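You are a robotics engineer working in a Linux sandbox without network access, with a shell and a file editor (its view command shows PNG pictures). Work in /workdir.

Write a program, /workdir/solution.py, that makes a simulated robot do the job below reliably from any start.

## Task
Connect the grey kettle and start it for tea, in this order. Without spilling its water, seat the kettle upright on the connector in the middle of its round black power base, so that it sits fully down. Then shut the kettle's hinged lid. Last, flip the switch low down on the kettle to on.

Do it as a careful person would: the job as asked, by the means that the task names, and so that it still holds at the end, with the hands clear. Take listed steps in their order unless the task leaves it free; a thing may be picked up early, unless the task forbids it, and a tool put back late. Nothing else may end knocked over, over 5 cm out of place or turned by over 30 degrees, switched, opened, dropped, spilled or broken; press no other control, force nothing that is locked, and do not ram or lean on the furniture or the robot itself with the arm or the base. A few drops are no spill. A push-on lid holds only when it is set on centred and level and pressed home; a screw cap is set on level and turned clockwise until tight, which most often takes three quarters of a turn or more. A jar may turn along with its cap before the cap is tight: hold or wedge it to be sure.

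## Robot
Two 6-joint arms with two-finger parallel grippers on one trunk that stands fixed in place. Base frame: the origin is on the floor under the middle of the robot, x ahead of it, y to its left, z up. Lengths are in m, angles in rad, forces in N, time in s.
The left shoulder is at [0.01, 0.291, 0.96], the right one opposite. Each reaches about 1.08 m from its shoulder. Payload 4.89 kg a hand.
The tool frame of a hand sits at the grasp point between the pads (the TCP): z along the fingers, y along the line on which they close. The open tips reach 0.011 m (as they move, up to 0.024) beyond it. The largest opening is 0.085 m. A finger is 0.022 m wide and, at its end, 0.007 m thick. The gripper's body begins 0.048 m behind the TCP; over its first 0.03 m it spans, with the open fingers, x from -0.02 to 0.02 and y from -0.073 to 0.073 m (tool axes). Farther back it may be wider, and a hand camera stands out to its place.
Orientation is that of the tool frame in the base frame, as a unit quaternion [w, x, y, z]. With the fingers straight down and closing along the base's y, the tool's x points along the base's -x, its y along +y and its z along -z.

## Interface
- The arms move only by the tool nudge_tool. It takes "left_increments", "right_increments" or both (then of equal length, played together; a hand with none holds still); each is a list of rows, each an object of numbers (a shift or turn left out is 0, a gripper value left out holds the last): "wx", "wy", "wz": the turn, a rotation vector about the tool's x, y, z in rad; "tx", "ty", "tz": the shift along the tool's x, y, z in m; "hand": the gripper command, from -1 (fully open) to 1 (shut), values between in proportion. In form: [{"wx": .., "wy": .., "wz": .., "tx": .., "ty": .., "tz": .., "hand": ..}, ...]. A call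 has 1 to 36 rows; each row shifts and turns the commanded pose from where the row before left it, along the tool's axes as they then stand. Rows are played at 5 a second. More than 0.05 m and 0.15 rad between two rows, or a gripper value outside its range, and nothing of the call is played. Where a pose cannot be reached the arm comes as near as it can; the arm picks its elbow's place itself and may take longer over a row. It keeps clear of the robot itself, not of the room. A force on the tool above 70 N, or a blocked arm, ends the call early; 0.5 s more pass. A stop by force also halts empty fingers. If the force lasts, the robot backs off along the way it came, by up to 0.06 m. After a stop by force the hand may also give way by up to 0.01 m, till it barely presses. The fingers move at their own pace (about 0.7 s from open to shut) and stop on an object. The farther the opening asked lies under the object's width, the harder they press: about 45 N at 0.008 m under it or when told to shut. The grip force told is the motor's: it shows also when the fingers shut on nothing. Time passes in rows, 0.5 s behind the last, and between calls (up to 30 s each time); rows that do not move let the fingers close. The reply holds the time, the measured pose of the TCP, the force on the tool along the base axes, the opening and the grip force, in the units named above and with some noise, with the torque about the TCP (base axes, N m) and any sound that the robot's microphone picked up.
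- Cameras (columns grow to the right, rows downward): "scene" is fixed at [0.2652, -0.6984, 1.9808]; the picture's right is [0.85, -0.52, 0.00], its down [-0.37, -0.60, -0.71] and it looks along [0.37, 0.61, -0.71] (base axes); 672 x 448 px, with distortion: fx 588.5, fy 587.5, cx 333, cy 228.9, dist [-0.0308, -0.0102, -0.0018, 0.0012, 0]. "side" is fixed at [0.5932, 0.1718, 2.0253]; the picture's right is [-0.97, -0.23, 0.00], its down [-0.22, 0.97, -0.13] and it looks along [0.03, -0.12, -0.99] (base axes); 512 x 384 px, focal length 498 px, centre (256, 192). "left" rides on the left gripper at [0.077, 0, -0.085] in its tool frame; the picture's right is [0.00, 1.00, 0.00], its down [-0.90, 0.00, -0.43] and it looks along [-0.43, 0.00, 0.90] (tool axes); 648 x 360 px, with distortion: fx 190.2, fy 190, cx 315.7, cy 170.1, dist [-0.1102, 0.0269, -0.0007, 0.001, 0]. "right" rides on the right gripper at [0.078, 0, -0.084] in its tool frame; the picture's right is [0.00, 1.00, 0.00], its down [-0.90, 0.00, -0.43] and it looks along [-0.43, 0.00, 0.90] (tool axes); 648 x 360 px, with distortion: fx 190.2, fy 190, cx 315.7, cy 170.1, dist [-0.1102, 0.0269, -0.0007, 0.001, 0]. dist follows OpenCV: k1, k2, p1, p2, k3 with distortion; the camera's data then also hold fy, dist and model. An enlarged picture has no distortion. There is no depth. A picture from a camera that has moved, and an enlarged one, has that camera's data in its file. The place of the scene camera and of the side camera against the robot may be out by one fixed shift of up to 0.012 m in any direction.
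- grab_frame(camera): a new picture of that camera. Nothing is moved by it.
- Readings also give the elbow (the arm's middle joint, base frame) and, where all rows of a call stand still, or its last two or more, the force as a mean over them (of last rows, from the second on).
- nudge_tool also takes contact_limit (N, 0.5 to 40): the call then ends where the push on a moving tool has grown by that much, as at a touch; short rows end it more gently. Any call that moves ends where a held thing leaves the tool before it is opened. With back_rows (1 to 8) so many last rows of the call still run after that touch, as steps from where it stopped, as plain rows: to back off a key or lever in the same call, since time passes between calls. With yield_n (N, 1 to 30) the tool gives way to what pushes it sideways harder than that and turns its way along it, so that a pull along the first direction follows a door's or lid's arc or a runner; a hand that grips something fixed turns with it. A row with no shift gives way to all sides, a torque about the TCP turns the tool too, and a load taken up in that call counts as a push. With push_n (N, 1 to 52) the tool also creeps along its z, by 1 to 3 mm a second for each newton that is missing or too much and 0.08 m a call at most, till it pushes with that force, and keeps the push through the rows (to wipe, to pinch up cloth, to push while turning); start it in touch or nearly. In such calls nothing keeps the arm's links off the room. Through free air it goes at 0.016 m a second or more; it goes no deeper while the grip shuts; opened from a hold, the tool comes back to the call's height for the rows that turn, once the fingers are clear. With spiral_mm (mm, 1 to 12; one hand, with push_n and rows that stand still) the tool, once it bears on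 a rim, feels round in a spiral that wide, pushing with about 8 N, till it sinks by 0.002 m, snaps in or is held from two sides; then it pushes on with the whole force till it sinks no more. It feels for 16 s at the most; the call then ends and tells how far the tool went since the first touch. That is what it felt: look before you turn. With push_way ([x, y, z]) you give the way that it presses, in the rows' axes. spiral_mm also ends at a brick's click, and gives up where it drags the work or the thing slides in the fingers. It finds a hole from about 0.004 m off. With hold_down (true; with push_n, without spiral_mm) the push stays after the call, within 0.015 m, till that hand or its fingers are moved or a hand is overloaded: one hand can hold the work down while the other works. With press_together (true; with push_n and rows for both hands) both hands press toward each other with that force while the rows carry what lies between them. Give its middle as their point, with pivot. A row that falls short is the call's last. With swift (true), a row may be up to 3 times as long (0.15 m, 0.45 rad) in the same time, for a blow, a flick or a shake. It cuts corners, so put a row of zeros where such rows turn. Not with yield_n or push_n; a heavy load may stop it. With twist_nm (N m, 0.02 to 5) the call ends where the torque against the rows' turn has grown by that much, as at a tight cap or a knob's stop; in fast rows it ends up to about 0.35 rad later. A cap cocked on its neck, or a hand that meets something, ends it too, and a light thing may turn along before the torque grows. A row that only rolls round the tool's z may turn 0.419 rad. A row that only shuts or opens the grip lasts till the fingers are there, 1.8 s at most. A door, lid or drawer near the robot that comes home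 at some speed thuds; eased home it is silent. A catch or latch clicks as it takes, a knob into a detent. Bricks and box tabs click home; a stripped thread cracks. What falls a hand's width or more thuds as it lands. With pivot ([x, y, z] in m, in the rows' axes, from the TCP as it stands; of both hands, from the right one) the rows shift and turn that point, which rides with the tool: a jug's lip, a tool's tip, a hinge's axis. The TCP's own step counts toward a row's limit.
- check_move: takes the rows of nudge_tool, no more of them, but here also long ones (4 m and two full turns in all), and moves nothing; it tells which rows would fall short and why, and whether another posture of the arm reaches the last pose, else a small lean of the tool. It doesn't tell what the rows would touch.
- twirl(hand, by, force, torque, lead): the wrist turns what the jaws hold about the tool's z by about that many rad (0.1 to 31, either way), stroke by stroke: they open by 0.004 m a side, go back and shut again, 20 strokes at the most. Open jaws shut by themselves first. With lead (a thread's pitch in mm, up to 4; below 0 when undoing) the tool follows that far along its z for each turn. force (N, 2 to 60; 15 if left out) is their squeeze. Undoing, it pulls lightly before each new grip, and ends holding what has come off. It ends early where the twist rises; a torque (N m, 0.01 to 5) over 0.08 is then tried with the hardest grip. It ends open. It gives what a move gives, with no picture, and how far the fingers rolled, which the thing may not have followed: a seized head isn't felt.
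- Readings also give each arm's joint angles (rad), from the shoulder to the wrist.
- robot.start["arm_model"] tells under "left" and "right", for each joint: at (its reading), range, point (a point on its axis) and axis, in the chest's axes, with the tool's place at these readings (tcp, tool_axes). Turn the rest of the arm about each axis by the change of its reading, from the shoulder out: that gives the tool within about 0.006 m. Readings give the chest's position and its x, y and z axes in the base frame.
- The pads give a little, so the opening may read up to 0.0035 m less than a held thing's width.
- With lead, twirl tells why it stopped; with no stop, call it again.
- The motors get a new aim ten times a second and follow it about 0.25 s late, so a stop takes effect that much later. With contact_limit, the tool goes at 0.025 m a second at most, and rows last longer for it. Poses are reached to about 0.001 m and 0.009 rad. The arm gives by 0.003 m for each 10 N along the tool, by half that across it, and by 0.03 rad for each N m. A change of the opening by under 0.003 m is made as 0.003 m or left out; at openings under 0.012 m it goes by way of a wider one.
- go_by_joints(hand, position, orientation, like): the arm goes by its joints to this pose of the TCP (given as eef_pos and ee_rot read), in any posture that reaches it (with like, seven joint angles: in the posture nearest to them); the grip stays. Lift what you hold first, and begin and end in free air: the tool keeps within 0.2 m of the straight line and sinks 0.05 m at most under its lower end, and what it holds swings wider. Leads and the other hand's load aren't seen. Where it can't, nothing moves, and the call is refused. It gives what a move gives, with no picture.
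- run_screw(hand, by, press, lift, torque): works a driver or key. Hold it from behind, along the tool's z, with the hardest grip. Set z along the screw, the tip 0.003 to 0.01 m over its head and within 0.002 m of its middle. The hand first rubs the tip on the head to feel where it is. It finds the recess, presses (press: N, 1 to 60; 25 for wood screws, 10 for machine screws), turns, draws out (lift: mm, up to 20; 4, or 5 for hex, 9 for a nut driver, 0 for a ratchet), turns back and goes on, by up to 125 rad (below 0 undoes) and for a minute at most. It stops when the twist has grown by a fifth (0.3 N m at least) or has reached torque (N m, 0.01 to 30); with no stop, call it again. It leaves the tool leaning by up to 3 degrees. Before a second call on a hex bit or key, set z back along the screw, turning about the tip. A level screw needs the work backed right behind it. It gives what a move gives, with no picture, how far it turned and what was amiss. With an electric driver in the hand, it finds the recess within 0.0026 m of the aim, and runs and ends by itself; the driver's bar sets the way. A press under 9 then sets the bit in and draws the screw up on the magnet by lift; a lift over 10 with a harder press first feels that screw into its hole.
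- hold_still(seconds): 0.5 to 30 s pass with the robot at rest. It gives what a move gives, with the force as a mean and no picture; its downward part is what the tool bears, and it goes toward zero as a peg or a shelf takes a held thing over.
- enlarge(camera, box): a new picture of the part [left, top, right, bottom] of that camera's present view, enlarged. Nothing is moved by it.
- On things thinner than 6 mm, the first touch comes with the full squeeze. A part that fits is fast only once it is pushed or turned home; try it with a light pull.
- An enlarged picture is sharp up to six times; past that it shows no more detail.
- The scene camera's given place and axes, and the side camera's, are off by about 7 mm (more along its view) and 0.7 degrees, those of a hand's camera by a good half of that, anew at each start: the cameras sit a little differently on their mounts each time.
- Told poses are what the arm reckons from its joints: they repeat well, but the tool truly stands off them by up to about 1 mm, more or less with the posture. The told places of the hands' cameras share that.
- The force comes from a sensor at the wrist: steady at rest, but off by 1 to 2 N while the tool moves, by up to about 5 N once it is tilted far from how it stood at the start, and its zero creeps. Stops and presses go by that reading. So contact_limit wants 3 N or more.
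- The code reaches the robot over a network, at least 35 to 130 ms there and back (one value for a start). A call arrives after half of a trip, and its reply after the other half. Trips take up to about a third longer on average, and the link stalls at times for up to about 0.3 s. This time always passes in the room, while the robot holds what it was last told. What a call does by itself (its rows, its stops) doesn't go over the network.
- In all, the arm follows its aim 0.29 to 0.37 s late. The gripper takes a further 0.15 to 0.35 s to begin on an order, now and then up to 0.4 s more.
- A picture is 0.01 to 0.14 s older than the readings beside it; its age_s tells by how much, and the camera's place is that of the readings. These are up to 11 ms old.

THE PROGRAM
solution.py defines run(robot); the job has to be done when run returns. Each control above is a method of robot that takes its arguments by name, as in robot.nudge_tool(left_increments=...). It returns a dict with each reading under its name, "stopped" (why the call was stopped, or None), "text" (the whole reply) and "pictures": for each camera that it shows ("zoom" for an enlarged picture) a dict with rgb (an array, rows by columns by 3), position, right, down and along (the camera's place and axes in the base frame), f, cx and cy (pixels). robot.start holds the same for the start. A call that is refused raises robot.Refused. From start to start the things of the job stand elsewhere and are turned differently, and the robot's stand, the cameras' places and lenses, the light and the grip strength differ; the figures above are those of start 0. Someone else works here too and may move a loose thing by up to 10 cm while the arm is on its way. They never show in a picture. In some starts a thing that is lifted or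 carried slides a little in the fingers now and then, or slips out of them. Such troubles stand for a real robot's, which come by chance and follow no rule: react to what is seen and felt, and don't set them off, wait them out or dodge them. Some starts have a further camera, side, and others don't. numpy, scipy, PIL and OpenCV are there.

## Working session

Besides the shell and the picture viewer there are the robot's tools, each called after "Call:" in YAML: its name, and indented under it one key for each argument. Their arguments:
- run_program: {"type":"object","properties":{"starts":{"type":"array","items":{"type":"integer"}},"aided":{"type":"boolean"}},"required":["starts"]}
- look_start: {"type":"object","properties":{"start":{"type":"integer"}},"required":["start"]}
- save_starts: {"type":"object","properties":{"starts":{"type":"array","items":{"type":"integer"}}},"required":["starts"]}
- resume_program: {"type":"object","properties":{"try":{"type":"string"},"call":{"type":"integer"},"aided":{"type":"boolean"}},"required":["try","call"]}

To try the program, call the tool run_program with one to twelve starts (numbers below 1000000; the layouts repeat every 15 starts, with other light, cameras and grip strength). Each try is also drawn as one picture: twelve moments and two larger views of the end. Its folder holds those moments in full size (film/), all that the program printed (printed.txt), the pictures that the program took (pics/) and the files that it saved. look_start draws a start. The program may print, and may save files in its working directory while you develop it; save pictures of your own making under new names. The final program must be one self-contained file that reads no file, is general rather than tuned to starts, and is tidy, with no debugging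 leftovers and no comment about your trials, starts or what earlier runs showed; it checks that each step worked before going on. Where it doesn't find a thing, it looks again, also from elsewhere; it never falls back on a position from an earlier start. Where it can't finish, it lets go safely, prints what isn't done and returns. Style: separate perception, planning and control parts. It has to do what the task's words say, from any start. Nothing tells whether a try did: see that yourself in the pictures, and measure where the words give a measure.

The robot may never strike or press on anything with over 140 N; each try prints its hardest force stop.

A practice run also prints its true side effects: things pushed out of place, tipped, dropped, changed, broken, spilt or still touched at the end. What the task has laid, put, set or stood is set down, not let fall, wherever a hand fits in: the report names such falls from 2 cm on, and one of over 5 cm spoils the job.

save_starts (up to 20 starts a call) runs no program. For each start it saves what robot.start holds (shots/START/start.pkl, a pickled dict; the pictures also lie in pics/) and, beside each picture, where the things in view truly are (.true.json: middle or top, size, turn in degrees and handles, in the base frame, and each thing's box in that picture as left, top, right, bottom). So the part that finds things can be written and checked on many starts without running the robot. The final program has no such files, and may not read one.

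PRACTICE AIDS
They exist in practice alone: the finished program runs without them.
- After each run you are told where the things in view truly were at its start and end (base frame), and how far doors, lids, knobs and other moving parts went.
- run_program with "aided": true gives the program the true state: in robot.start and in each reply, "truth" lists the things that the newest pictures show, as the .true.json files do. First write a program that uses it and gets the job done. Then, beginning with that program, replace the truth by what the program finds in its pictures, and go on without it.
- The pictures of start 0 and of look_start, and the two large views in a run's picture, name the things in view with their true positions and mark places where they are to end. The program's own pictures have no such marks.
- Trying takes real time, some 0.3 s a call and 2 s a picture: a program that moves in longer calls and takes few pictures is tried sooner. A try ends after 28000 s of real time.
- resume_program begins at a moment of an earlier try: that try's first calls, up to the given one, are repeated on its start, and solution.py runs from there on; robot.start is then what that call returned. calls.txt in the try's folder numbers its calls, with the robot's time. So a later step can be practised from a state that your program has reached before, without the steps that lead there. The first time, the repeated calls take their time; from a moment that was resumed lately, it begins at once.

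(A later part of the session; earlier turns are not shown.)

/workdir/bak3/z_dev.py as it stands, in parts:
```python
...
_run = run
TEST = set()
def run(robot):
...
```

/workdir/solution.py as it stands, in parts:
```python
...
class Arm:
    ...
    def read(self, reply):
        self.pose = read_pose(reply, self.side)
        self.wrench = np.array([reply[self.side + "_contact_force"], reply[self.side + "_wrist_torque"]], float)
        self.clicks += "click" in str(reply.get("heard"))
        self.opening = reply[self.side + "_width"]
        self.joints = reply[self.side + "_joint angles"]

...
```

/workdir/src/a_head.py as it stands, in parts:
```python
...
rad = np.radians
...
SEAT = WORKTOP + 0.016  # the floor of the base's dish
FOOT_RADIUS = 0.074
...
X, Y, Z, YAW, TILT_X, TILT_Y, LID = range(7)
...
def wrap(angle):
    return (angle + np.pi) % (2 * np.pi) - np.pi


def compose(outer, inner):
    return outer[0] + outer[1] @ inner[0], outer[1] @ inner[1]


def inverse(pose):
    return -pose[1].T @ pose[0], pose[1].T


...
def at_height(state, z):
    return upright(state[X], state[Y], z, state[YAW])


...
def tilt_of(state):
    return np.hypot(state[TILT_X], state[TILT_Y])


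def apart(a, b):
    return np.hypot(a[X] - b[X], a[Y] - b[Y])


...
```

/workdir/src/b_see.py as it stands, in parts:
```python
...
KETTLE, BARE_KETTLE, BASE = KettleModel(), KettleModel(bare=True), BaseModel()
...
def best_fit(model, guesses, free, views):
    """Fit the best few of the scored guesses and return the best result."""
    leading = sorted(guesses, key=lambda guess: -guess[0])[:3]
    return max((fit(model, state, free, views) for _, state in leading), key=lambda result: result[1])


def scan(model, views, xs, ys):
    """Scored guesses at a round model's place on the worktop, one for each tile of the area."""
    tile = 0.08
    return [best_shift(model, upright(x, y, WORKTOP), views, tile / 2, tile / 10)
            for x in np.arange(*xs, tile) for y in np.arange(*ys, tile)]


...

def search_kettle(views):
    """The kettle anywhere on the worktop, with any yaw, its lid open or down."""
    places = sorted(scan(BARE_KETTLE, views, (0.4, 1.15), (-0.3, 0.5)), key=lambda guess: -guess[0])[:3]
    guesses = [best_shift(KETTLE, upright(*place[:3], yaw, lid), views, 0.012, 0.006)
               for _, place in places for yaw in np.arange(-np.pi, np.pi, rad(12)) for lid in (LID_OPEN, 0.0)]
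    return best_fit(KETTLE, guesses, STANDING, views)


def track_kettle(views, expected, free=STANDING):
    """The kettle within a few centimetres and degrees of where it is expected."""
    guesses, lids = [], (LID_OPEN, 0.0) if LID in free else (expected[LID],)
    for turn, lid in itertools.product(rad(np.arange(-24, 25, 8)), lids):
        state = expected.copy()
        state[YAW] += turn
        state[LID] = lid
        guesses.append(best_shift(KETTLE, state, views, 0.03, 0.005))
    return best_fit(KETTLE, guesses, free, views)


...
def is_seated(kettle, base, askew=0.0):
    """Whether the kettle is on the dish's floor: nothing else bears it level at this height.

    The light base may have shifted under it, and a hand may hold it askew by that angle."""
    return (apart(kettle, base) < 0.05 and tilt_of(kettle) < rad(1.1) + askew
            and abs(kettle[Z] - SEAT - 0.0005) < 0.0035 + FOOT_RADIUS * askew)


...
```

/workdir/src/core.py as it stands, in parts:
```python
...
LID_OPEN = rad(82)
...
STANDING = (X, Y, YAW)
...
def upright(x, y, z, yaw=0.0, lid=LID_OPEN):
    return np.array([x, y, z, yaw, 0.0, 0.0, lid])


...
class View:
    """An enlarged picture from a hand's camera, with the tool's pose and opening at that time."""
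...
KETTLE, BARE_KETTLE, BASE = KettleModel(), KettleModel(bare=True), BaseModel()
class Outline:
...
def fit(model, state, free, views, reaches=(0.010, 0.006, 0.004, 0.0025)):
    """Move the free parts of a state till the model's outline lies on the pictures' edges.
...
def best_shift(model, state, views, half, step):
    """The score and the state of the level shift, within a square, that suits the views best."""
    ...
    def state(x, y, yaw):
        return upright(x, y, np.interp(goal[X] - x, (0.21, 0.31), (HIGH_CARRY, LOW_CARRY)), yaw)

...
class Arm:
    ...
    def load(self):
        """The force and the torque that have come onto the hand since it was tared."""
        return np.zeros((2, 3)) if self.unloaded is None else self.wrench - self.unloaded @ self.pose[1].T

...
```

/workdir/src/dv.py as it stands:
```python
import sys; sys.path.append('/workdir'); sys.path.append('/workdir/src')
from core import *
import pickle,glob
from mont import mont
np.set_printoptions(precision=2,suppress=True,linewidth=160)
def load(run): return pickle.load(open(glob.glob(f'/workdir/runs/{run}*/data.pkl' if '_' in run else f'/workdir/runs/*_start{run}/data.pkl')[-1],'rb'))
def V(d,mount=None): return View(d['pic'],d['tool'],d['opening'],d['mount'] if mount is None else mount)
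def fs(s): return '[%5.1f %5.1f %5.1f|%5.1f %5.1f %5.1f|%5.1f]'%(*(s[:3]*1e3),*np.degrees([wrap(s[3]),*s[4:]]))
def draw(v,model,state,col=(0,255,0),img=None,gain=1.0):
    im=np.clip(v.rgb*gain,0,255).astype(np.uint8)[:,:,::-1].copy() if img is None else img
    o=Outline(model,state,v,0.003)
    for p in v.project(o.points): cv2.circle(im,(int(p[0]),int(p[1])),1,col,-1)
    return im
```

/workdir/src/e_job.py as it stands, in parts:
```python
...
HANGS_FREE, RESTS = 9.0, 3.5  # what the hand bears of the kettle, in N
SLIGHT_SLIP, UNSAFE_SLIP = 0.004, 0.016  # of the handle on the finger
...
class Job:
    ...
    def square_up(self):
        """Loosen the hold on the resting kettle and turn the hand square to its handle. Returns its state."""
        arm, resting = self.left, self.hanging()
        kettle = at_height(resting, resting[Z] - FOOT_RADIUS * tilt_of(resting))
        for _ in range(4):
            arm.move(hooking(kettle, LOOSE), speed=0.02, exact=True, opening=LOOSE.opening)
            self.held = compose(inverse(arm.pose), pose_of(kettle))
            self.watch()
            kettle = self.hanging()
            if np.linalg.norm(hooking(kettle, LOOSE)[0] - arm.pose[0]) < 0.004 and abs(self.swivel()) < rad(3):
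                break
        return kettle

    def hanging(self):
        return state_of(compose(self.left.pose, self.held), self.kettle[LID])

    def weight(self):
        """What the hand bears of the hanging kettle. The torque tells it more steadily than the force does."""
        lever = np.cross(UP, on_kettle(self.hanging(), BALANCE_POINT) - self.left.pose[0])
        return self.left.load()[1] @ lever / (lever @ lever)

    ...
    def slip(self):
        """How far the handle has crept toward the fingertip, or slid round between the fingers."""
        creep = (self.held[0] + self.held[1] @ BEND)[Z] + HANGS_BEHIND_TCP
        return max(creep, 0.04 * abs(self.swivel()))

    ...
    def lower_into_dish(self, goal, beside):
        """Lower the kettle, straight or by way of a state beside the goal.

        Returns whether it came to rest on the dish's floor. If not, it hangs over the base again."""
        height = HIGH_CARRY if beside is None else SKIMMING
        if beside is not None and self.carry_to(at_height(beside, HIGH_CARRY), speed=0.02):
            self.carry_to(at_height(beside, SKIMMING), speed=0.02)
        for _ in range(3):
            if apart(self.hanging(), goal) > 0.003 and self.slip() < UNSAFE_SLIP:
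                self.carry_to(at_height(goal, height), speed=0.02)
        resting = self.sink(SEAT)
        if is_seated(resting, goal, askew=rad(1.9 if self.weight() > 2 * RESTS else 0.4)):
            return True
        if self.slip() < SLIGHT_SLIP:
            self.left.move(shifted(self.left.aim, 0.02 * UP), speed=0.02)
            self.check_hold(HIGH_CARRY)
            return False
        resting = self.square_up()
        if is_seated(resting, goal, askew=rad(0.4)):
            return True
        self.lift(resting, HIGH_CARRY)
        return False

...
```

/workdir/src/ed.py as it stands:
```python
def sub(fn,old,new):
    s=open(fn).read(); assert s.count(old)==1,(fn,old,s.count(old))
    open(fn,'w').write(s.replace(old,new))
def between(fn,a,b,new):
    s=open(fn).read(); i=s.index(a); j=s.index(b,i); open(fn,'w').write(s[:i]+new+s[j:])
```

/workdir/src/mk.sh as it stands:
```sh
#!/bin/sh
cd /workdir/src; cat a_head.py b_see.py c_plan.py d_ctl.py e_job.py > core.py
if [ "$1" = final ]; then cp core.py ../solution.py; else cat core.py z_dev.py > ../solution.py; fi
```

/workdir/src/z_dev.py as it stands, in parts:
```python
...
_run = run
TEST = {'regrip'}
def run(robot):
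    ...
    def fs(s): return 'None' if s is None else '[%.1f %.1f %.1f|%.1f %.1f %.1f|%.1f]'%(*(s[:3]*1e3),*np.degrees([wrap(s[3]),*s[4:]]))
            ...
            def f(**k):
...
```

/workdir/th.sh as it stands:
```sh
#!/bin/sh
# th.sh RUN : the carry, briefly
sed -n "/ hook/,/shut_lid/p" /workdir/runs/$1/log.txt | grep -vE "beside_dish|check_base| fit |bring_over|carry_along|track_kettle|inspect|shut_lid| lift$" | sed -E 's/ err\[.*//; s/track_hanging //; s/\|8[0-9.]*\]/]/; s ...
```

```bash
cd /workdir; ./th.sh 042_start187 | sed -n '9,200p' | cut -c1-100
```

```text
155 renew_hold
159 [712 254 934|-126 -0.1 0.4] q0.75 tw0.6 bz-11 mz-6 w12 Fz-12 o52 b[950 255]
182 [713 253 901|-126 0.5 -0.1] q0.81 tw0.2 bz-11 mz-6 w8.0 Fz5 o52 b[950 255]
182 square_up
188 [713 253 900|-126 0.2 0.0] q0.78 tw0.3 bz-13 mz-9 w-0.1 Fz-0 o56 b[950 255]
192 [713 253 901|-126 0.2 0.1] q0.78 tw-0.1 bz-15 mz-10 w0.3 Fz-0 o56 b[950 255]
199 [710 245 931|-125 -2.2 1.7] q0.78 tw1.3 bz-10 mz-5 w12 Fz-12 o50 b[950 255]
203 [709 245 934|-125 -0.4 -0.1] q0.78 tw1.0 bz-10 mz-5 w12 Fz-12 o50 b[950 255]
212 [829 255 940|-125 -0.0 0.1] q0.80 tw0.9 bz-11 mz-6 w12 Fz-12 o51 b[950 255]
220 [944 255 939|-125 0.1 0.7] q0.74 tw1.5 bz-11 mz-7 w12 Fz-5 o51 b[950 255]
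225 [945 256 936|-125 0.4 0.5] q0.75 tw1.6 bz-11 mz-7 w10 Fz-3 o51 b[950 255]
225 square_up
231 [948 245 928|-127 -2.2 0.9] q0.71 tw-2.1 bz-11 mz-7 w0.0 Fz-2 o54 b[954 256]
235 [950 246 925|-127 -0.3 1.0] q0.72 tw-0.3 bz-11 mz-7 w0.7 Fz-5 o54 b[954 256]
239 [950 247 923|-127 1.9 0.6] q0.74 tw0.9 bz-11 mz-7 w0.6 Fz-5 o54 b[954 256]
243 [950 249 923|-126 3.7 -0.3] q0.74 tw0.9 bz-12 mz-7 w1.1 Fz-2 o55 b[954 256]
249 [947 243 936|-125 1.7 1.2] q0.72 tw1.3 bz-12 mz-7 w12 Fz-12 o50 b[954 256]
253 [945 244 940|-124 0.3 0.1] q0.73 tw2.0 bz-11 mz-6 w12 Fz-12 o50 b[954 256]
253 lower_into_dish
257 [947 254 939|-125 -0.0 0.4] q0.75 tw2.1 bz-11 mz-6 w12 Fz-11 o50 b[954 256]
266 [953 251 928|-127 -0.2 -0.7] q0.77 tw0.1 bz-11 mz-6 w9.7 Fz-3 o51 b[954 256]
272 [950 257 953|-125 1.5 -1.0] q0.73 tw1.6 bz-11 mz-6 w12 Fz-12 o51 b[954 256]
276 [954 256 942|-127 0.2 -0.5] q0.73 tw0.5 bz-11 mz-6 w11 Fz-10 o51 b[954 256]
276 lower_into_dish
281 [943 238 938|-131 0.0 0.5] q0.74 tw2.3 bz-11 mz-6 w12 Fz-11 o51 b[954 256]
285 [949 236 929|-132 0.5 -0.1] q0.76 tw2.3 bz-11 mz-6 w11 Fz-11 o51 b[954 256]
289 [954 248 928|-128 -0.8 -0.5] q0.74 tw-0.1 bz-11 mz-6 w10 Fz-10 o51 b[954 256]
293 [954 249 928|-128 -1.5 -1.9] q0.75 tw-2.2 bz-11 mz-5 w10 Fz-10 o51 b[954 256]
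297 [954 252 930|-127 -1.5 -3.0] q0.75 tw-4.2 bz-11 mz-6 w10 Fz-9 o51 b[954 256]
303 [956 252 927|-128 -0.7 -3.7] q0.74 tw-4.3 bz-11 mz-5 w6.7 Fz-3 o51 b[954 256]
308 [947 254 940|-125 -1.2 -1.5] q0.77 tw-2.0 bz-11 mz-6 w12 Fz-11 o51 b[954 256]
308 lower_into_dish
313 [941 224 939|-135 0.2 0.1] q0.78 tw1.6 bz-10 mz-5 w13 Fz-12 o51 b[954 256]
317 [948 215 929|-138 -0.0 -0.3] q0.79 tw1.8 bz-10 mz-5 w12 Fz-13 o51 b[954 256]
322 [953 248 929|-128 -1.1 -0.6] q0.74 tw-0.9 bz-11 mz-6 w13 Fz-12 o52 b[954 256]
326 [953 250 928|-128 -1.5 -1.8] q0.75 tw-3.3 bz-12 mz-6 w13 Fz-12 o52 b[954 256]
330 [955 252 929|-127 -1.6 -3.2] q0.75 tw-4.6 bz-11 mz-5 w13 Fz-12 o52 b[954 256]
339 [955 254 922|-127 -0.4 -3.5] q0.78 tw-4.4 bz-11 mz-5 w9.0 Fz-4 o52 b[954 256]
344 [949 253 935|-126 -1.6 -2.0] q0.74 tw-3.4 bz-11 mz-6 w14 Fz-12 o52 b[954 256]
344 lower_into_dish
357 [955 254 922|-127 -0.1 -3.4] q0.78 tw-4.3 bz-11 mz-5 w8.0 Fz-3 o52 b[954 256]
361 [950 253 934|-126 -1.6 -2.1] q0.76 tw-3.4 bz-11 mz-6 w14 Fz-12 o52 b[954 256]
365 [948 252 939|-125 -1.6 -1.6] q0.76 tw-2.9 bz-11 mz-6 w14 Fz-12 o52 b[954 256]
365 put_back
369 [949 255 939|-125 -1.0 -1.8] q0.73 tw-2.9 bz-11 mz-6 w14 Fz-12 o52 b[955 256]
377 [819 264 940|-122 0.9 0.6] q0.77 tw0.8 bz-10 mz-6 w13 Fz-11 o52 b[955 256]
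385 [715 254 935|-126 0.4 0.3] q0.76 tw0.7 bz-9 mz-5 w12 Fz-11 o52 b[955 256]
393 [596 254 923|-121 0.3 0.4] q0.84 tw0.9 bz-9 mz-5 w12 Fz-12 o52 b[955 256]
402 [479 254 922|-103 0.1 0.5] q0.87 tw1.5 bz-9 mz-4 w13 Fz-12 o52 b[955 256]
409 [480 164 922|-110 0.4 0.5] q0.79 tw1.2 bz-9 mz-4 w12 Fz-12 o52 b[955 256]
415 [481 75 921|-117 0.3 0.0] q0.86 tw1.2 bz-9 mz-4 w13 Fz-12 o52 b[955 256]
431 [481 74 901|-117 0.7 -0.4] q0.82 tw1.5 bz-9 mz-4 w11 Fz2 o51 b[955 256]
431 let_go
450 left at [480 74 900|-116 0.1 -0.1]
450 !! carry_to_base the kettle did not go down into the base
450 !! seat_kettle the kettle did not go down into the base
450 find_kettle
468 search_kettle [480 74 900|-117 0.0 0.0] q0.77
468 carry_to_base
468 find_base
478 search_base [950 255] q0.50 err [-4.1 -0.6]
484 measure_lane [0.396 0.11 ]
484 hook
518 [480 69 922|-116 -1.5 0.7] q0.85 tw1.2 bz-10 mz-6 w12 Fz-13 o50 b[955 256]
521 [479 68 921|-116 -0.0 0.3] q0.85 tw1.1 bz-10 mz-6 w13 Fz-13 o51 b[955 256]
525 [480 74 922|-116 0.2 -0.1] q0.85 tw1.1 bz-10 mz-5 w12 Fz-6 o51 b[955 256]
532 [478 164 922|-110 -0.3 0.7] q0.80 tw1.3 bz-10 mz-5 w13 Fz-7 o51 b[955 256]
539 [480 256 921|-104 -0.1 0.2] q0.86 tw1.3 bz-10 mz-5 w13 Fz-7 o51 b[955 256]
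548 [598 255 921|-121 0.1 0.0] q0.85 tw1.1 bz-10 mz-6 w13 Fz-6 o51 b[955 256]
556 [720 259 942|-126 2.1 -1.0] q0.77 tw0.1 bz-11 mz-6 w13 Fz-13 o51 b[955 256]
559 [719 261 935|-126 0.4 0.3] q0.73 tw0.5 bz-11 mz-6 w12 Fz-12 o51 b[955 256]
559 renew_hold
563 [718 261 935|-126 -0.0 0.4] q0.74 tw0.6 bz-11 mz-6 w12 Fz-11 o51 b[955 256]
586 [720 260 901|-126 0.4 -0.0] q0.78 tw0.4 bz-11 mz-6 w8.8 Fz0 o52 b[955 256]
586 square_up
592 [719 260 902|-126 0.2 0.1] q0.77 tw-0.1 bz-14 mz-10 w-0.2 Fz-0 o56 b[955 256]
599 [721 259 942|-125 0.8 -0.1] q0.73 tw1.1 bz-10 mz-6 w12 Fz-12 o51 b[955 256]
603 [721 259 936|-125 0.3 -0.1] q0.77 tw1.3 bz-10 mz-5 w12 Fz-12 o51 b[955 256]
612 [833 256 940|-125 -0.1 0.3] q0.79 tw1.3 bz-10 mz-6 w12 Fz-11 o51 b[955 256]
620 [951 254 939|-126 -0.2 0.6] q0.69 tw1.0 bz-12 mz-7 w12 Fz-12 o51 b[955 256]
620 lower_into_dish
635 [959 254 923|-128 1.5 -1.1] q0.75 tw-1.0 bz-11 mz-7 w2.5 Fz-2 o51 b[958 256]
639 [950 254 937|-126 0.2 1.0] q0.71 tw1.2 bz-11 mz-7 w12 Fz-11 o51 b[958 256]
639 lower_into_dish
644 [955 234 940|-132 0.4 0.4] q0.77 tw0.5 bz-11 mz-6 w12 Fz-12 o51 b[958 256]
649 [952 235 929|-131 0.3 0.4] q0.74 tw0.7 bz-11 mz-7 w12 Fz-12 o51 b[958 256]
653 [958 251 929|-128 -0.5 -0.5] q0.77 tw-1.6 bz-11 mz-7 w13 Fz-12 o52 b[958 256]
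657 [957 252 929|-128 -0.7 -1.2] q0.73 tw-3.3 bz-11 mz-7 w13 Fz-11 o52 b[958 256]
660 [957 252 929|-127 -1.4 -2.0] q0.74 tw-4.9 bz-11 mz-6 w13 Fz-12 o52 b[958 256]
669 [954 255 920|-126 -0.3 -1.7] q0.74 tw-4.3 bz-12 mz-7 w8.1 Fz-2 o52 b[958 256]
669 let_go
688 left at [956 254 916|-128 0.1 -0.1]
```

```bash
cd /workdir/src; cat dz.py; nproc; cat > t_lid.py <<'E'
from dz import *
import glob,sys,pickle
from multiprocessing import Pool
def one(f):
    D=pickle.load(open(f,'rb'))
    sv=[d for d in D if d['tag']=='survey' and d['side']=='left']
    m=next(d['mount'] for d in D if d['side']=='left' and np.any(d['mount']))
    views=[View(d['pic'],d['tool'],d['opening'],m) for d in sv[-3:]]
    t=next(d['truth'] for d in sv[::-1] if d['truth'] is not None)
    r=[]
    for lid in (LID_OPEN,0.0):
        s=upright(*t[:4],lid); sc=best_shift(KETTLE,s,views,0.012,0.006)[0]; r+=[sc,fit(KETTLE,s,STANDING,views)[1]]
    return f.split('/')[-2],r
fs_=sorted(glob.glob('/workdir/runs/03[0-369]_*/data.pkl')+glob.glob('/workdir/runs/04[01]_*/data.pkl'))
with Pool(4) as p:
    for n,r in p.imap(one,fs_): print(n,'score %.2f %.2f  q %.2f %.2f  dq %.2f'%(r[0],r[2],r[1],r[3],r[1]-r[3]))
E
timeout 550 python t_lid.py 2>&1 | tail -60
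```

```text
from dv import *
def zoomed(d,yaw=-24,pitch=-2,f=330,size=(648,420)):
    p=d['pic']; A=np.array([p['right'],p['down'],p['along']],float)
    R=(rotation([0,rad(yaw),0])@rotation([rad(pitch),0,0])).T   # rows: new axes in old camera coords
    u,v=np.meshgrid(np.arange(size[0])+0.5,np.arange(size[1])+0.5)
    r=np.stack([(u-size[0]/2)/f,(v-size[1]/2)/f,np.ones_like(u)],-1)@R
    K=np.array([[p['f'],0,p['cx']],[0,p.get('fy',p['f']),p['cy']],[0,0,1]])
    px=cv2.projectPoints(r.reshape(-1,3),np.zeros(3),np.zeros(3),K,np.array(p.get('dist',[0]*5),float))[0].reshape(size[1],size[0],2).astype(np.float32)
    rgb=cv2.remap(p['rgb'],px[...,0]-0.5,px[...,1]-0.5,cv2.INTER_CUBIC,borderMode=cv2.BORDER_CONSTANT)
    B=R@A
    return View(dict(rgb=rgb,position=p['position'],right=B[0],down=B[1],along=B[2],f=f,cx=size[0]/2,cy=size[1]/2),d['tool'],d['opening'],d['mount'])
if __name__=='__main__':
    ims=[]
    for r,i in (('024_start135',0),('024_start135',1),('024_start137',7),('024_start137',8),('024_start144',23),('024_start146',23)):
        d=load(r)[i]; v=zoomed(d); k=d['truth'].copy(); k[LID]=rad(81.8)
        im=np.clip((v.rgb/255.)**0.7*255,0,255).astype(np.uint8)[:,:,::-1].copy()
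        o=Outline(KETTLE,k,v,0.001)
        for p in v.project(o.points): cv2.circle(im,(int(p[0]),int(p[1])),1,(0,255,0),-1)
        ims.append(im)
    print({k:v for k,v in d['pic'].items() if k!='rgb'})
    mont(ims,3,'/workdir/view/show.png')
2
030_start160 score 0.58 0.57  q 0.59 0.56  dq 0.03
030_start172 score 0.57 0.53  q 0.84 0.76  dq 0.07
030_start175 score 0.62 0.59  q 0.64 0.61  dq 0.03
030_start187 score 0.57 0.54  q 0.78 0.70  dq 0.08
031_start188 score 0.63 0.60  q 0.81 0.71  dq 0.10
031_start191 score 0.60 0.55  q 0.81 0.71  dq 0.10
031_start193 score 0.60 0.57  q 0.77 0.68  dq 0.09
032_start183 score 0.66 0.57  q 0.85 0.80  dq 0.06
032_start191 score 0.60 0.56  q 0.79 0.71  dq 0.08
033_start180 score 0.68 0.61  q 0.79 0.66  dq 0.13
033_start181 score 0.62 0.54  q 0.84 0.80  dq 0.04
033_start182 score 0.66 0.60  q 0.86 0.77  dq 0.08
033_start184 score 0.56 0.53  q 0.82 0.75  dq 0.07
033_start185 score 0.60 0.61  q 0.77 0.68  dq 0.09
033_start186 score 0.55 0.51  q 0.80 0.76  dq 0.05
033_start189 score 0.65 0.62  q 0.69 0.68  dq 0.01
033_start192 score 0.66 0.58  q 0.84 0.80  dq 0.04
033_start194 score 0.59 0.59  q 0.78 0.73  dq 0.05
033_start202 score 0.58 0.55  q 0.86 0.76  dq 0.10
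036_start186 score 0.55 0.52  q 0.80 0.76  dq 0.04
036_start300 score 0.67 0.60  q 0.81 0.68  dq 0.13
036_start302 score 0.66 0.58  q 0.85 0.79  dq 0.06
036_start309 score 0.64 0.61  q 0.78 0.75  dq 0.03
039_start175 score 0.61 0.59  q 0.65 0.62  dq 0.03
039_start188 score 0.63 0.59  q 0.80 0.70  dq 0.10
039_start300 score 0.67 0.61  q 0.82 0.66  dq 0.16
039_start307 score 0.53 0.51  q 0.69 0.66  dq 0.02
039_start309 score 0.63 0.60  q 0.77 0.74  dq 0.04
040_start160 score 0.58 0.57  q 0.60 0.56  dq 0.04
040_start172 score 0.56 0.52  q 0.84 0.78  dq 0.06
040_start175 score 0.61 0.59  q 0.66 0.61  dq 0.05
040_start186 score 0.55 0.53  q 0.80 0.74  dq 0.05
040_start300 score 0.67 0.61  q 0.81 0.66  dq 0.15
040_start302 score 0.65 0.57  q 0.84 0.77  dq 0.07
041_start180 score 0.69 0.61  q 0.80 0.65  dq 0.15
041_start182 score 0.66 0.60  q 0.86 0.78  dq 0.09
041_start184 score 0.57 0.54  q 0.81 0.75  dq 0.06
041_start187 score 0.58 0.54  q 0.78 0.72  dq 0.07
041_start188 score 0.63 0.59  q 0.79 0.70  dq 0.09
041_start189 score 0.64 0.63  q 0.69 0.70  dq -0.01
041_start190 score 0.61 0.58  q 0.76 0.68  dq 0.08
041_start193 score 0.61 0.58  q 0.79 0.69  dq 0.11
```

```bash
cd /workdir/src; cat > e6.py <<'E'
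from ed import *
between('b_see.py','def search_kettle','def track_kettle','''def search_kettle(views):
    """The kettle anywhere on the worktop, with any yaw. Its lid counts as open unless it plainly is not."""
    places = sorted(scan(BARE_KETTLE, views, (0.4, 1.15), (-0.3, 0.5)), key=lambda guess: -guess[0])[:3]
    guesses = [best_shift(KETTLE, upright(*place[:3], yaw), views, 0.012, 0.006)
               for _, place in places for yaw in np.arange(-np.pi, np.pi, rad(12))]
    kettle, quality = best_fit(KETTLE, guesses, STANDING, views)
    lid_down = fit(KETTLE, upright(*kettle[:4], lid=0.0), STANDING, views)
    return lid_down if lid_down[1] > quality + 0.04 else (kettle, quality)


''')
sub('e_job.py','''        if is_seated(resting, goal, askew=rad(1.9 if self.weight() > 2 * RESTS else 0.4)):
            return True
        if self.slip() < SLIGHT_SLIP:
''','''        borne = self.weight() > 2 * RESTS
        if is_seated(resting, goal, askew=rad(1.9 if borne else 0.4)):
            return True
        held_askew = borne and lowest_edge(resting) < SEAT + 0.003
        if self.slip() < SLIGHT_SLIP and not held_askew:
''')
sub('e_job.py','''        arm, resting = self.left, self.hanging()
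        kettle = at_height(resting, resting[Z] - FOOT_RADIUS * tilt_of(resting))
''','''        arm, kettle = self.left, at_height(self.hanging(), lowest_edge(self.hanging()))
''')
sub('a_head.py','def apart(a, b):','''def lowest_edge(state):
    """The height of the lowest point of the kettle's foot."""
    return state[Z] - FOOT_RADIUS * tilt_of(state)


def apart(a, b):''')
sub('z_dev.py',"TEST = {'regrip'}","TEST = set()")
E
python e6.py && ./mk.sh; cat > t_lid.py <<'E'
from dz import *
import glob,sys,pickle,json
from PIL import Image
from multiprocessing import Pool
def one(f):
    D=pickle.load(open(f,'rb'))
    sv=[d for d in D if d['tag']=='survey' and d['side']=='left']
    m=next(d['mount'] for d in D if d['side']=='left' and np.any(d['mount']))
    views=[View(d['pic'],d['tool'],d['opening'],m) for d in sv[-3:]]
    t=next(d['truth'] for d in sv[::-1] if d['truth'] is not None)
    k,q=search_kettle(views); e=k-t
    return f.split('/')[-2][:3]+f.split('/')[-2][-3:],'q%.2f e%.0f,%.1f lid%.0f'%(q,np.hypot(*e[:2])*1e3,np.degrees(wrap(e[3])),np.degrees(k[LID]))
fs_=sorted(glob.glob('/workdir/runs/03[0-39]_*/data.pkl')+glob.glob('/workdir/runs/04[01]_*/data.pkl'))
with Pool(2) as p: print(' | '.join('%s %s'%r for r in p.imap(one,fs_)))
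P='/workdir/runs/034_start300/pics/'
def pic(n):
    j=json.load(open(P+n+'.json')); j['rgb']=np.array(Image.open(P+n+'.png').convert('RGB')); return j
def cam(j): return np.array(j['position']),Rotation.from_matrix(np.array([j[k] for k in('right','down','along')]).T).as_matrix()
S=(np.array([0.077,0,-0.085]),np.diag([-1.,1,-1]).T@cam(pic('000_left'))[1])
vs=[View(p,compose(cam(p),inverse(S)),0.056,np.array([2.8,-1.1,5.9,-0.9,1.3,-1.1])/1e3) for p in (pic('%d_zoom'%n) for n in (224,227,230))]
k,q=search_kettle(vs); print('lid down case',fs(k),q,fit(KETTLE,upright(*k[:4]),STANDING,vs)[1])
E
timeout 570 python t_lid.py 2>&1 | tail
```

```text
030160 q0.59 e2,-1.2 lid82 | 030172 q0.84 e1,0.0 lid82 | 030175 q0.65 e2,-0.9 lid82 | 030187 q0.79 e0,0.1 lid82 | 031188 q0.80 e1,0.0 lid82 | 031191 q0.82 e1,0.1 lid82 | 031193 q0.77 e1,0.3 lid82 | 032183 q0.85 e1,-0.1 lid82 | 032191 q0.80 e1,0.1 lid82 | 033180 q0.79 e1,0.4 lid82 | 033181 q0.84 e1,-0.2 lid82 | 033182 q0.86 e1,-0.2 lid82 | 033184 q0.82 e0,-0.3 lid82 | 033185 q0.77 e1,-0.1 lid82 | 033186 q0.80 e3,0.3 lid82 | 033189 q0.69 e1,-0.2 lid82 | 033192 q0.84 e1,-0.0 lid82 | 033194 q0.78 e1,-0.2 lid82 | 033202 q0.86 e1,-0.0 lid82 | 039175 q0.64 e2,-1.1 lid82 | 039188 q0.80 e1,0.0 lid82 | 039300 q0.82 e1,0.4 lid82 | 039307 q0.69 e3,-0.0 lid82 | 039309 q0.77 e1,0.2 lid82 | 040160 q0.60 e2,-1.3 lid82 | 040172 q0.84 e2,0.0 lid82 | 040175 q0.67 e1,-1.0 lid82 | 040186 q0.79 e2,0.3 lid82 | 040300 q0.81 e1,0.4 lid82 | 040302 q0.84 e1,-0.5 lid82 | 041180 q0.80 e1,0.4 lid82 | 041182 q0.86 e1,-0.2 lid82 | 041184 q0.81 e0,-0.4 lid82 | 041187 q0.79 e0,0.0 lid82 | 041188 q0.80 e1,-0.2 lid82 | 041189 q0.69 e0,-0.3 lid82 | 041190 q0.75 e1,-0.1 lid82 | 041193 q0.79 e1,0.3 lid82
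lid down case [596.9 -71.5 900.0|154.7   0.0   0.0|  0.0] 0.7355648535564854 0.6462809917355372
```

```bash
cd /workdir/src; ./mk.sh final; cd ..; mkdir -p bak4; cp src/[a-ez]_*.py bak4/; awk 'length>120{print FILENAME": "FNR}' solution.py; python - <<'E'
import ast,re
s=open('/workdir/solution.py').read(); t=ast.parse(s)
names=set()
for n in ast.walk(t):
    if isinstance(n,(ast.FunctionDef,ast.ClassDef)): names.add(n.name)
for n in t.body:
    if isinstance(n,ast.Assign):
        names|={m.id for x in n.targets for m in ast.walk(x) if isinstance(m,ast.Name)}
    if isinstance(n,(ast.Import,ast.ImportFrom)): names|={a.asname or a.name for a in n.names}
print('unused',[n for n in names if len(re.findall(r'\b'+n+r'\b',s))<2])
print(len(s.splitlines()),'lines'); print([l for l in s.splitlines() if re.search(r'truth|open\(|pickle|start \d|trial\b.*#',l)])
E
sed -n '/def square_up/,/def let_go/p' solution.py; head -14 solution.py
```

```text
unused ['run']
1366 lines
[]
    def square_up(self):
        """Loosen the hold on the resting kettle and turn the hand square to its handle. Returns its state."""
        arm, kettle = self.left, at_height(self.hanging(), lowest_edge(self.hanging()))
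        for _ in range(4):
            arm.move(hooking(kettle, LOOSE), speed=0.02, exact=True, opening=LOOSE.opening)
            self.held = compose(inverse(arm.pose), pose_of(kettle))
            self.watch()
            kettle = self.hanging()
            if np.linalg.norm(hooking(kettle, LOOSE)[0] - arm.pose[0]) < 0.004 and abs(self.swivel()) < rad(3):
                break
        return kettle

    def hanging(self):
        return state_of(compose(self.left.pose, self.held), self.kettle[LID])

    def weight(self):
        """What the hand bears of the hanging kettle. The torque tells it more steadily than the force does."""
        lever = np.cross(UP, on_kettle(self.hanging(), BALANCE_POINT) - self.left.pose[0])
        return self.left.load()[1] @ lever / (lever @ lever)

    def swivel(self):
        return wrap(self.hanging()[YAW] - hooked_yaw(self.left.pose))

    def slip(self):
        """How far the handle has crept toward the fingertip, or slid round between the fingers."""
        creep = (self.held[0] + self.held[1] @ BEND)[Z] + HANGS_BEHIND_TCP
        return max(creep, 0.04 * abs(self.swivel()))

    def watch(self):
        """Measure with both hands' cameras how the kettle sits on the finger."""
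        go_to_station(self.right, WATCH_STATIONS[int(self.hanging()[X] > self.room.front + 0.22)])
        views = [eye.look(KETTLE, self.hanging()) for eye in (self.eye, self.watcher)]
        seen, quality = track_hanging(views, self.hanging())
        if quality > GOOD_FIT + 0.07 and np.linalg.norm(on_kettle(seen, BEND) - self.left.pose[0]) < 0.055:
            self.held = compose(inverse(self.left.pose), pose_of(seen))

    def check_hold(self, height):
        """Make sure that the kettle hangs upright at that height, and put it right if it has slid."""
        for _ in range(4):
            self.watch()
            if self.slip() > UNSAFE_SLIP:  # any correction in the air would make it slide on
                return
            x, y, z = self.hanging()[:3]
            free = self.weight() > HANGS_FREE
            z = height if free else max(height, z + 0.008)
            pose = carrying(upright(x, y, z, hooked_yaw(self.left.pose)), self.held)
            if free and np.linalg.norm(pose[0] - self.left.pose[0]) < 0.005:
                return
            self.left.move(pose, speed=0.03, exact=True)
        if self.weight() < RESTS:
            self.let_go()
            raise Setback("the kettle is not on the hand")

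    def carry_to(self, state, speed=0.05):
        """Returns whether the kettle got there."""
        for _ in range(3):
            headed = upright(*state[:3], state[YAW] - np.clip(self.swivel(), -rad(15), rad(15)))
            arrived = self.left.move(carrying(headed, self.held), speed=speed, exact=True, touch=20)
            self.check_hold(state[Z])
            if arrived:
                return True
        return False

    def sink(self, floor):
        """Go down in small steps till the kettle rests, or should have met the floor. Returns its state."""
        arm = self.left
        while -arm.load()[0, Z] > RESTS and self.hanging()[Z] > floor - 0.012:
            if not arm.move(shifted(arm.aim, -0.0025 * UP)) and self.weight() > HANGS_FREE:
                break
        self.watch()
        return self.hanging()

    def lower_into_dish(self, goal, beside):
        """Lower the kettle, straight or by way of a state beside the goal.

        Returns whether it came to rest on the dish's floor. If not, it hangs over the base again."""
        height = HIGH_CARRY if beside is None else SKIMMING
        if beside is not None and self.carry_to(at_height(beside, HIGH_CARRY), speed=0.02):
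            self.carry_to(at_height(beside, SKIMMING), speed=0.02)
        for _ in range(3):
            if apart(self.hanging(), goal) > 0.003 and self.slip() < UNSAFE_SLIP:
                self.carry_to(at_height(goal, height), speed=0.02)
        resting = self.sink(SEAT)
        borne = self.weight() > 2 * RESTS
        if is_seated(resting, goal, askew=rad(1.9 if borne else 0.4)):
            return True
        held_askew = borne and lowest_edge(resting) < SEAT + 0.003
        if self.slip() < SLIGHT_SLIP and not held_askew:
            self.left.move(shifted(self.left.aim, 0.02 * UP), speed=0.02)
            self.check_hold(HIGH_CARRY)
            return False
        resting = self.square_up()
        if is_seated(resting, goal, askew=rad(0.4)):
            return True
        self.lift(resting, HIGH_CARRY)
        return False

    def let_go(self):
"""Seat the kettle on its power base, shut its lid and switch it on.

The left hand's camera calibrates itself on the worktop's grain and then finds the kettle and the
base by fitting their outlines. The kettle is turned where it stands till its handle suits the arm.
It is carried with one finger hooked through the handle and the other braced outside it, so that it
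hangs upright. Both hands' cameras watch how it sits there; if it slides, it is set down and taken up
afresh. Shut fingertips then work the lid and the switch. Every step is checked by sight, force or
sound and is repeated if it did not work.

A pose is a pair (position, 3 x 3 axes) in the robot's base frame. The kettle's own frame has its
origin under the middle of its foot, x toward the handle and z up.
"""
import contextlib
import itertools
```

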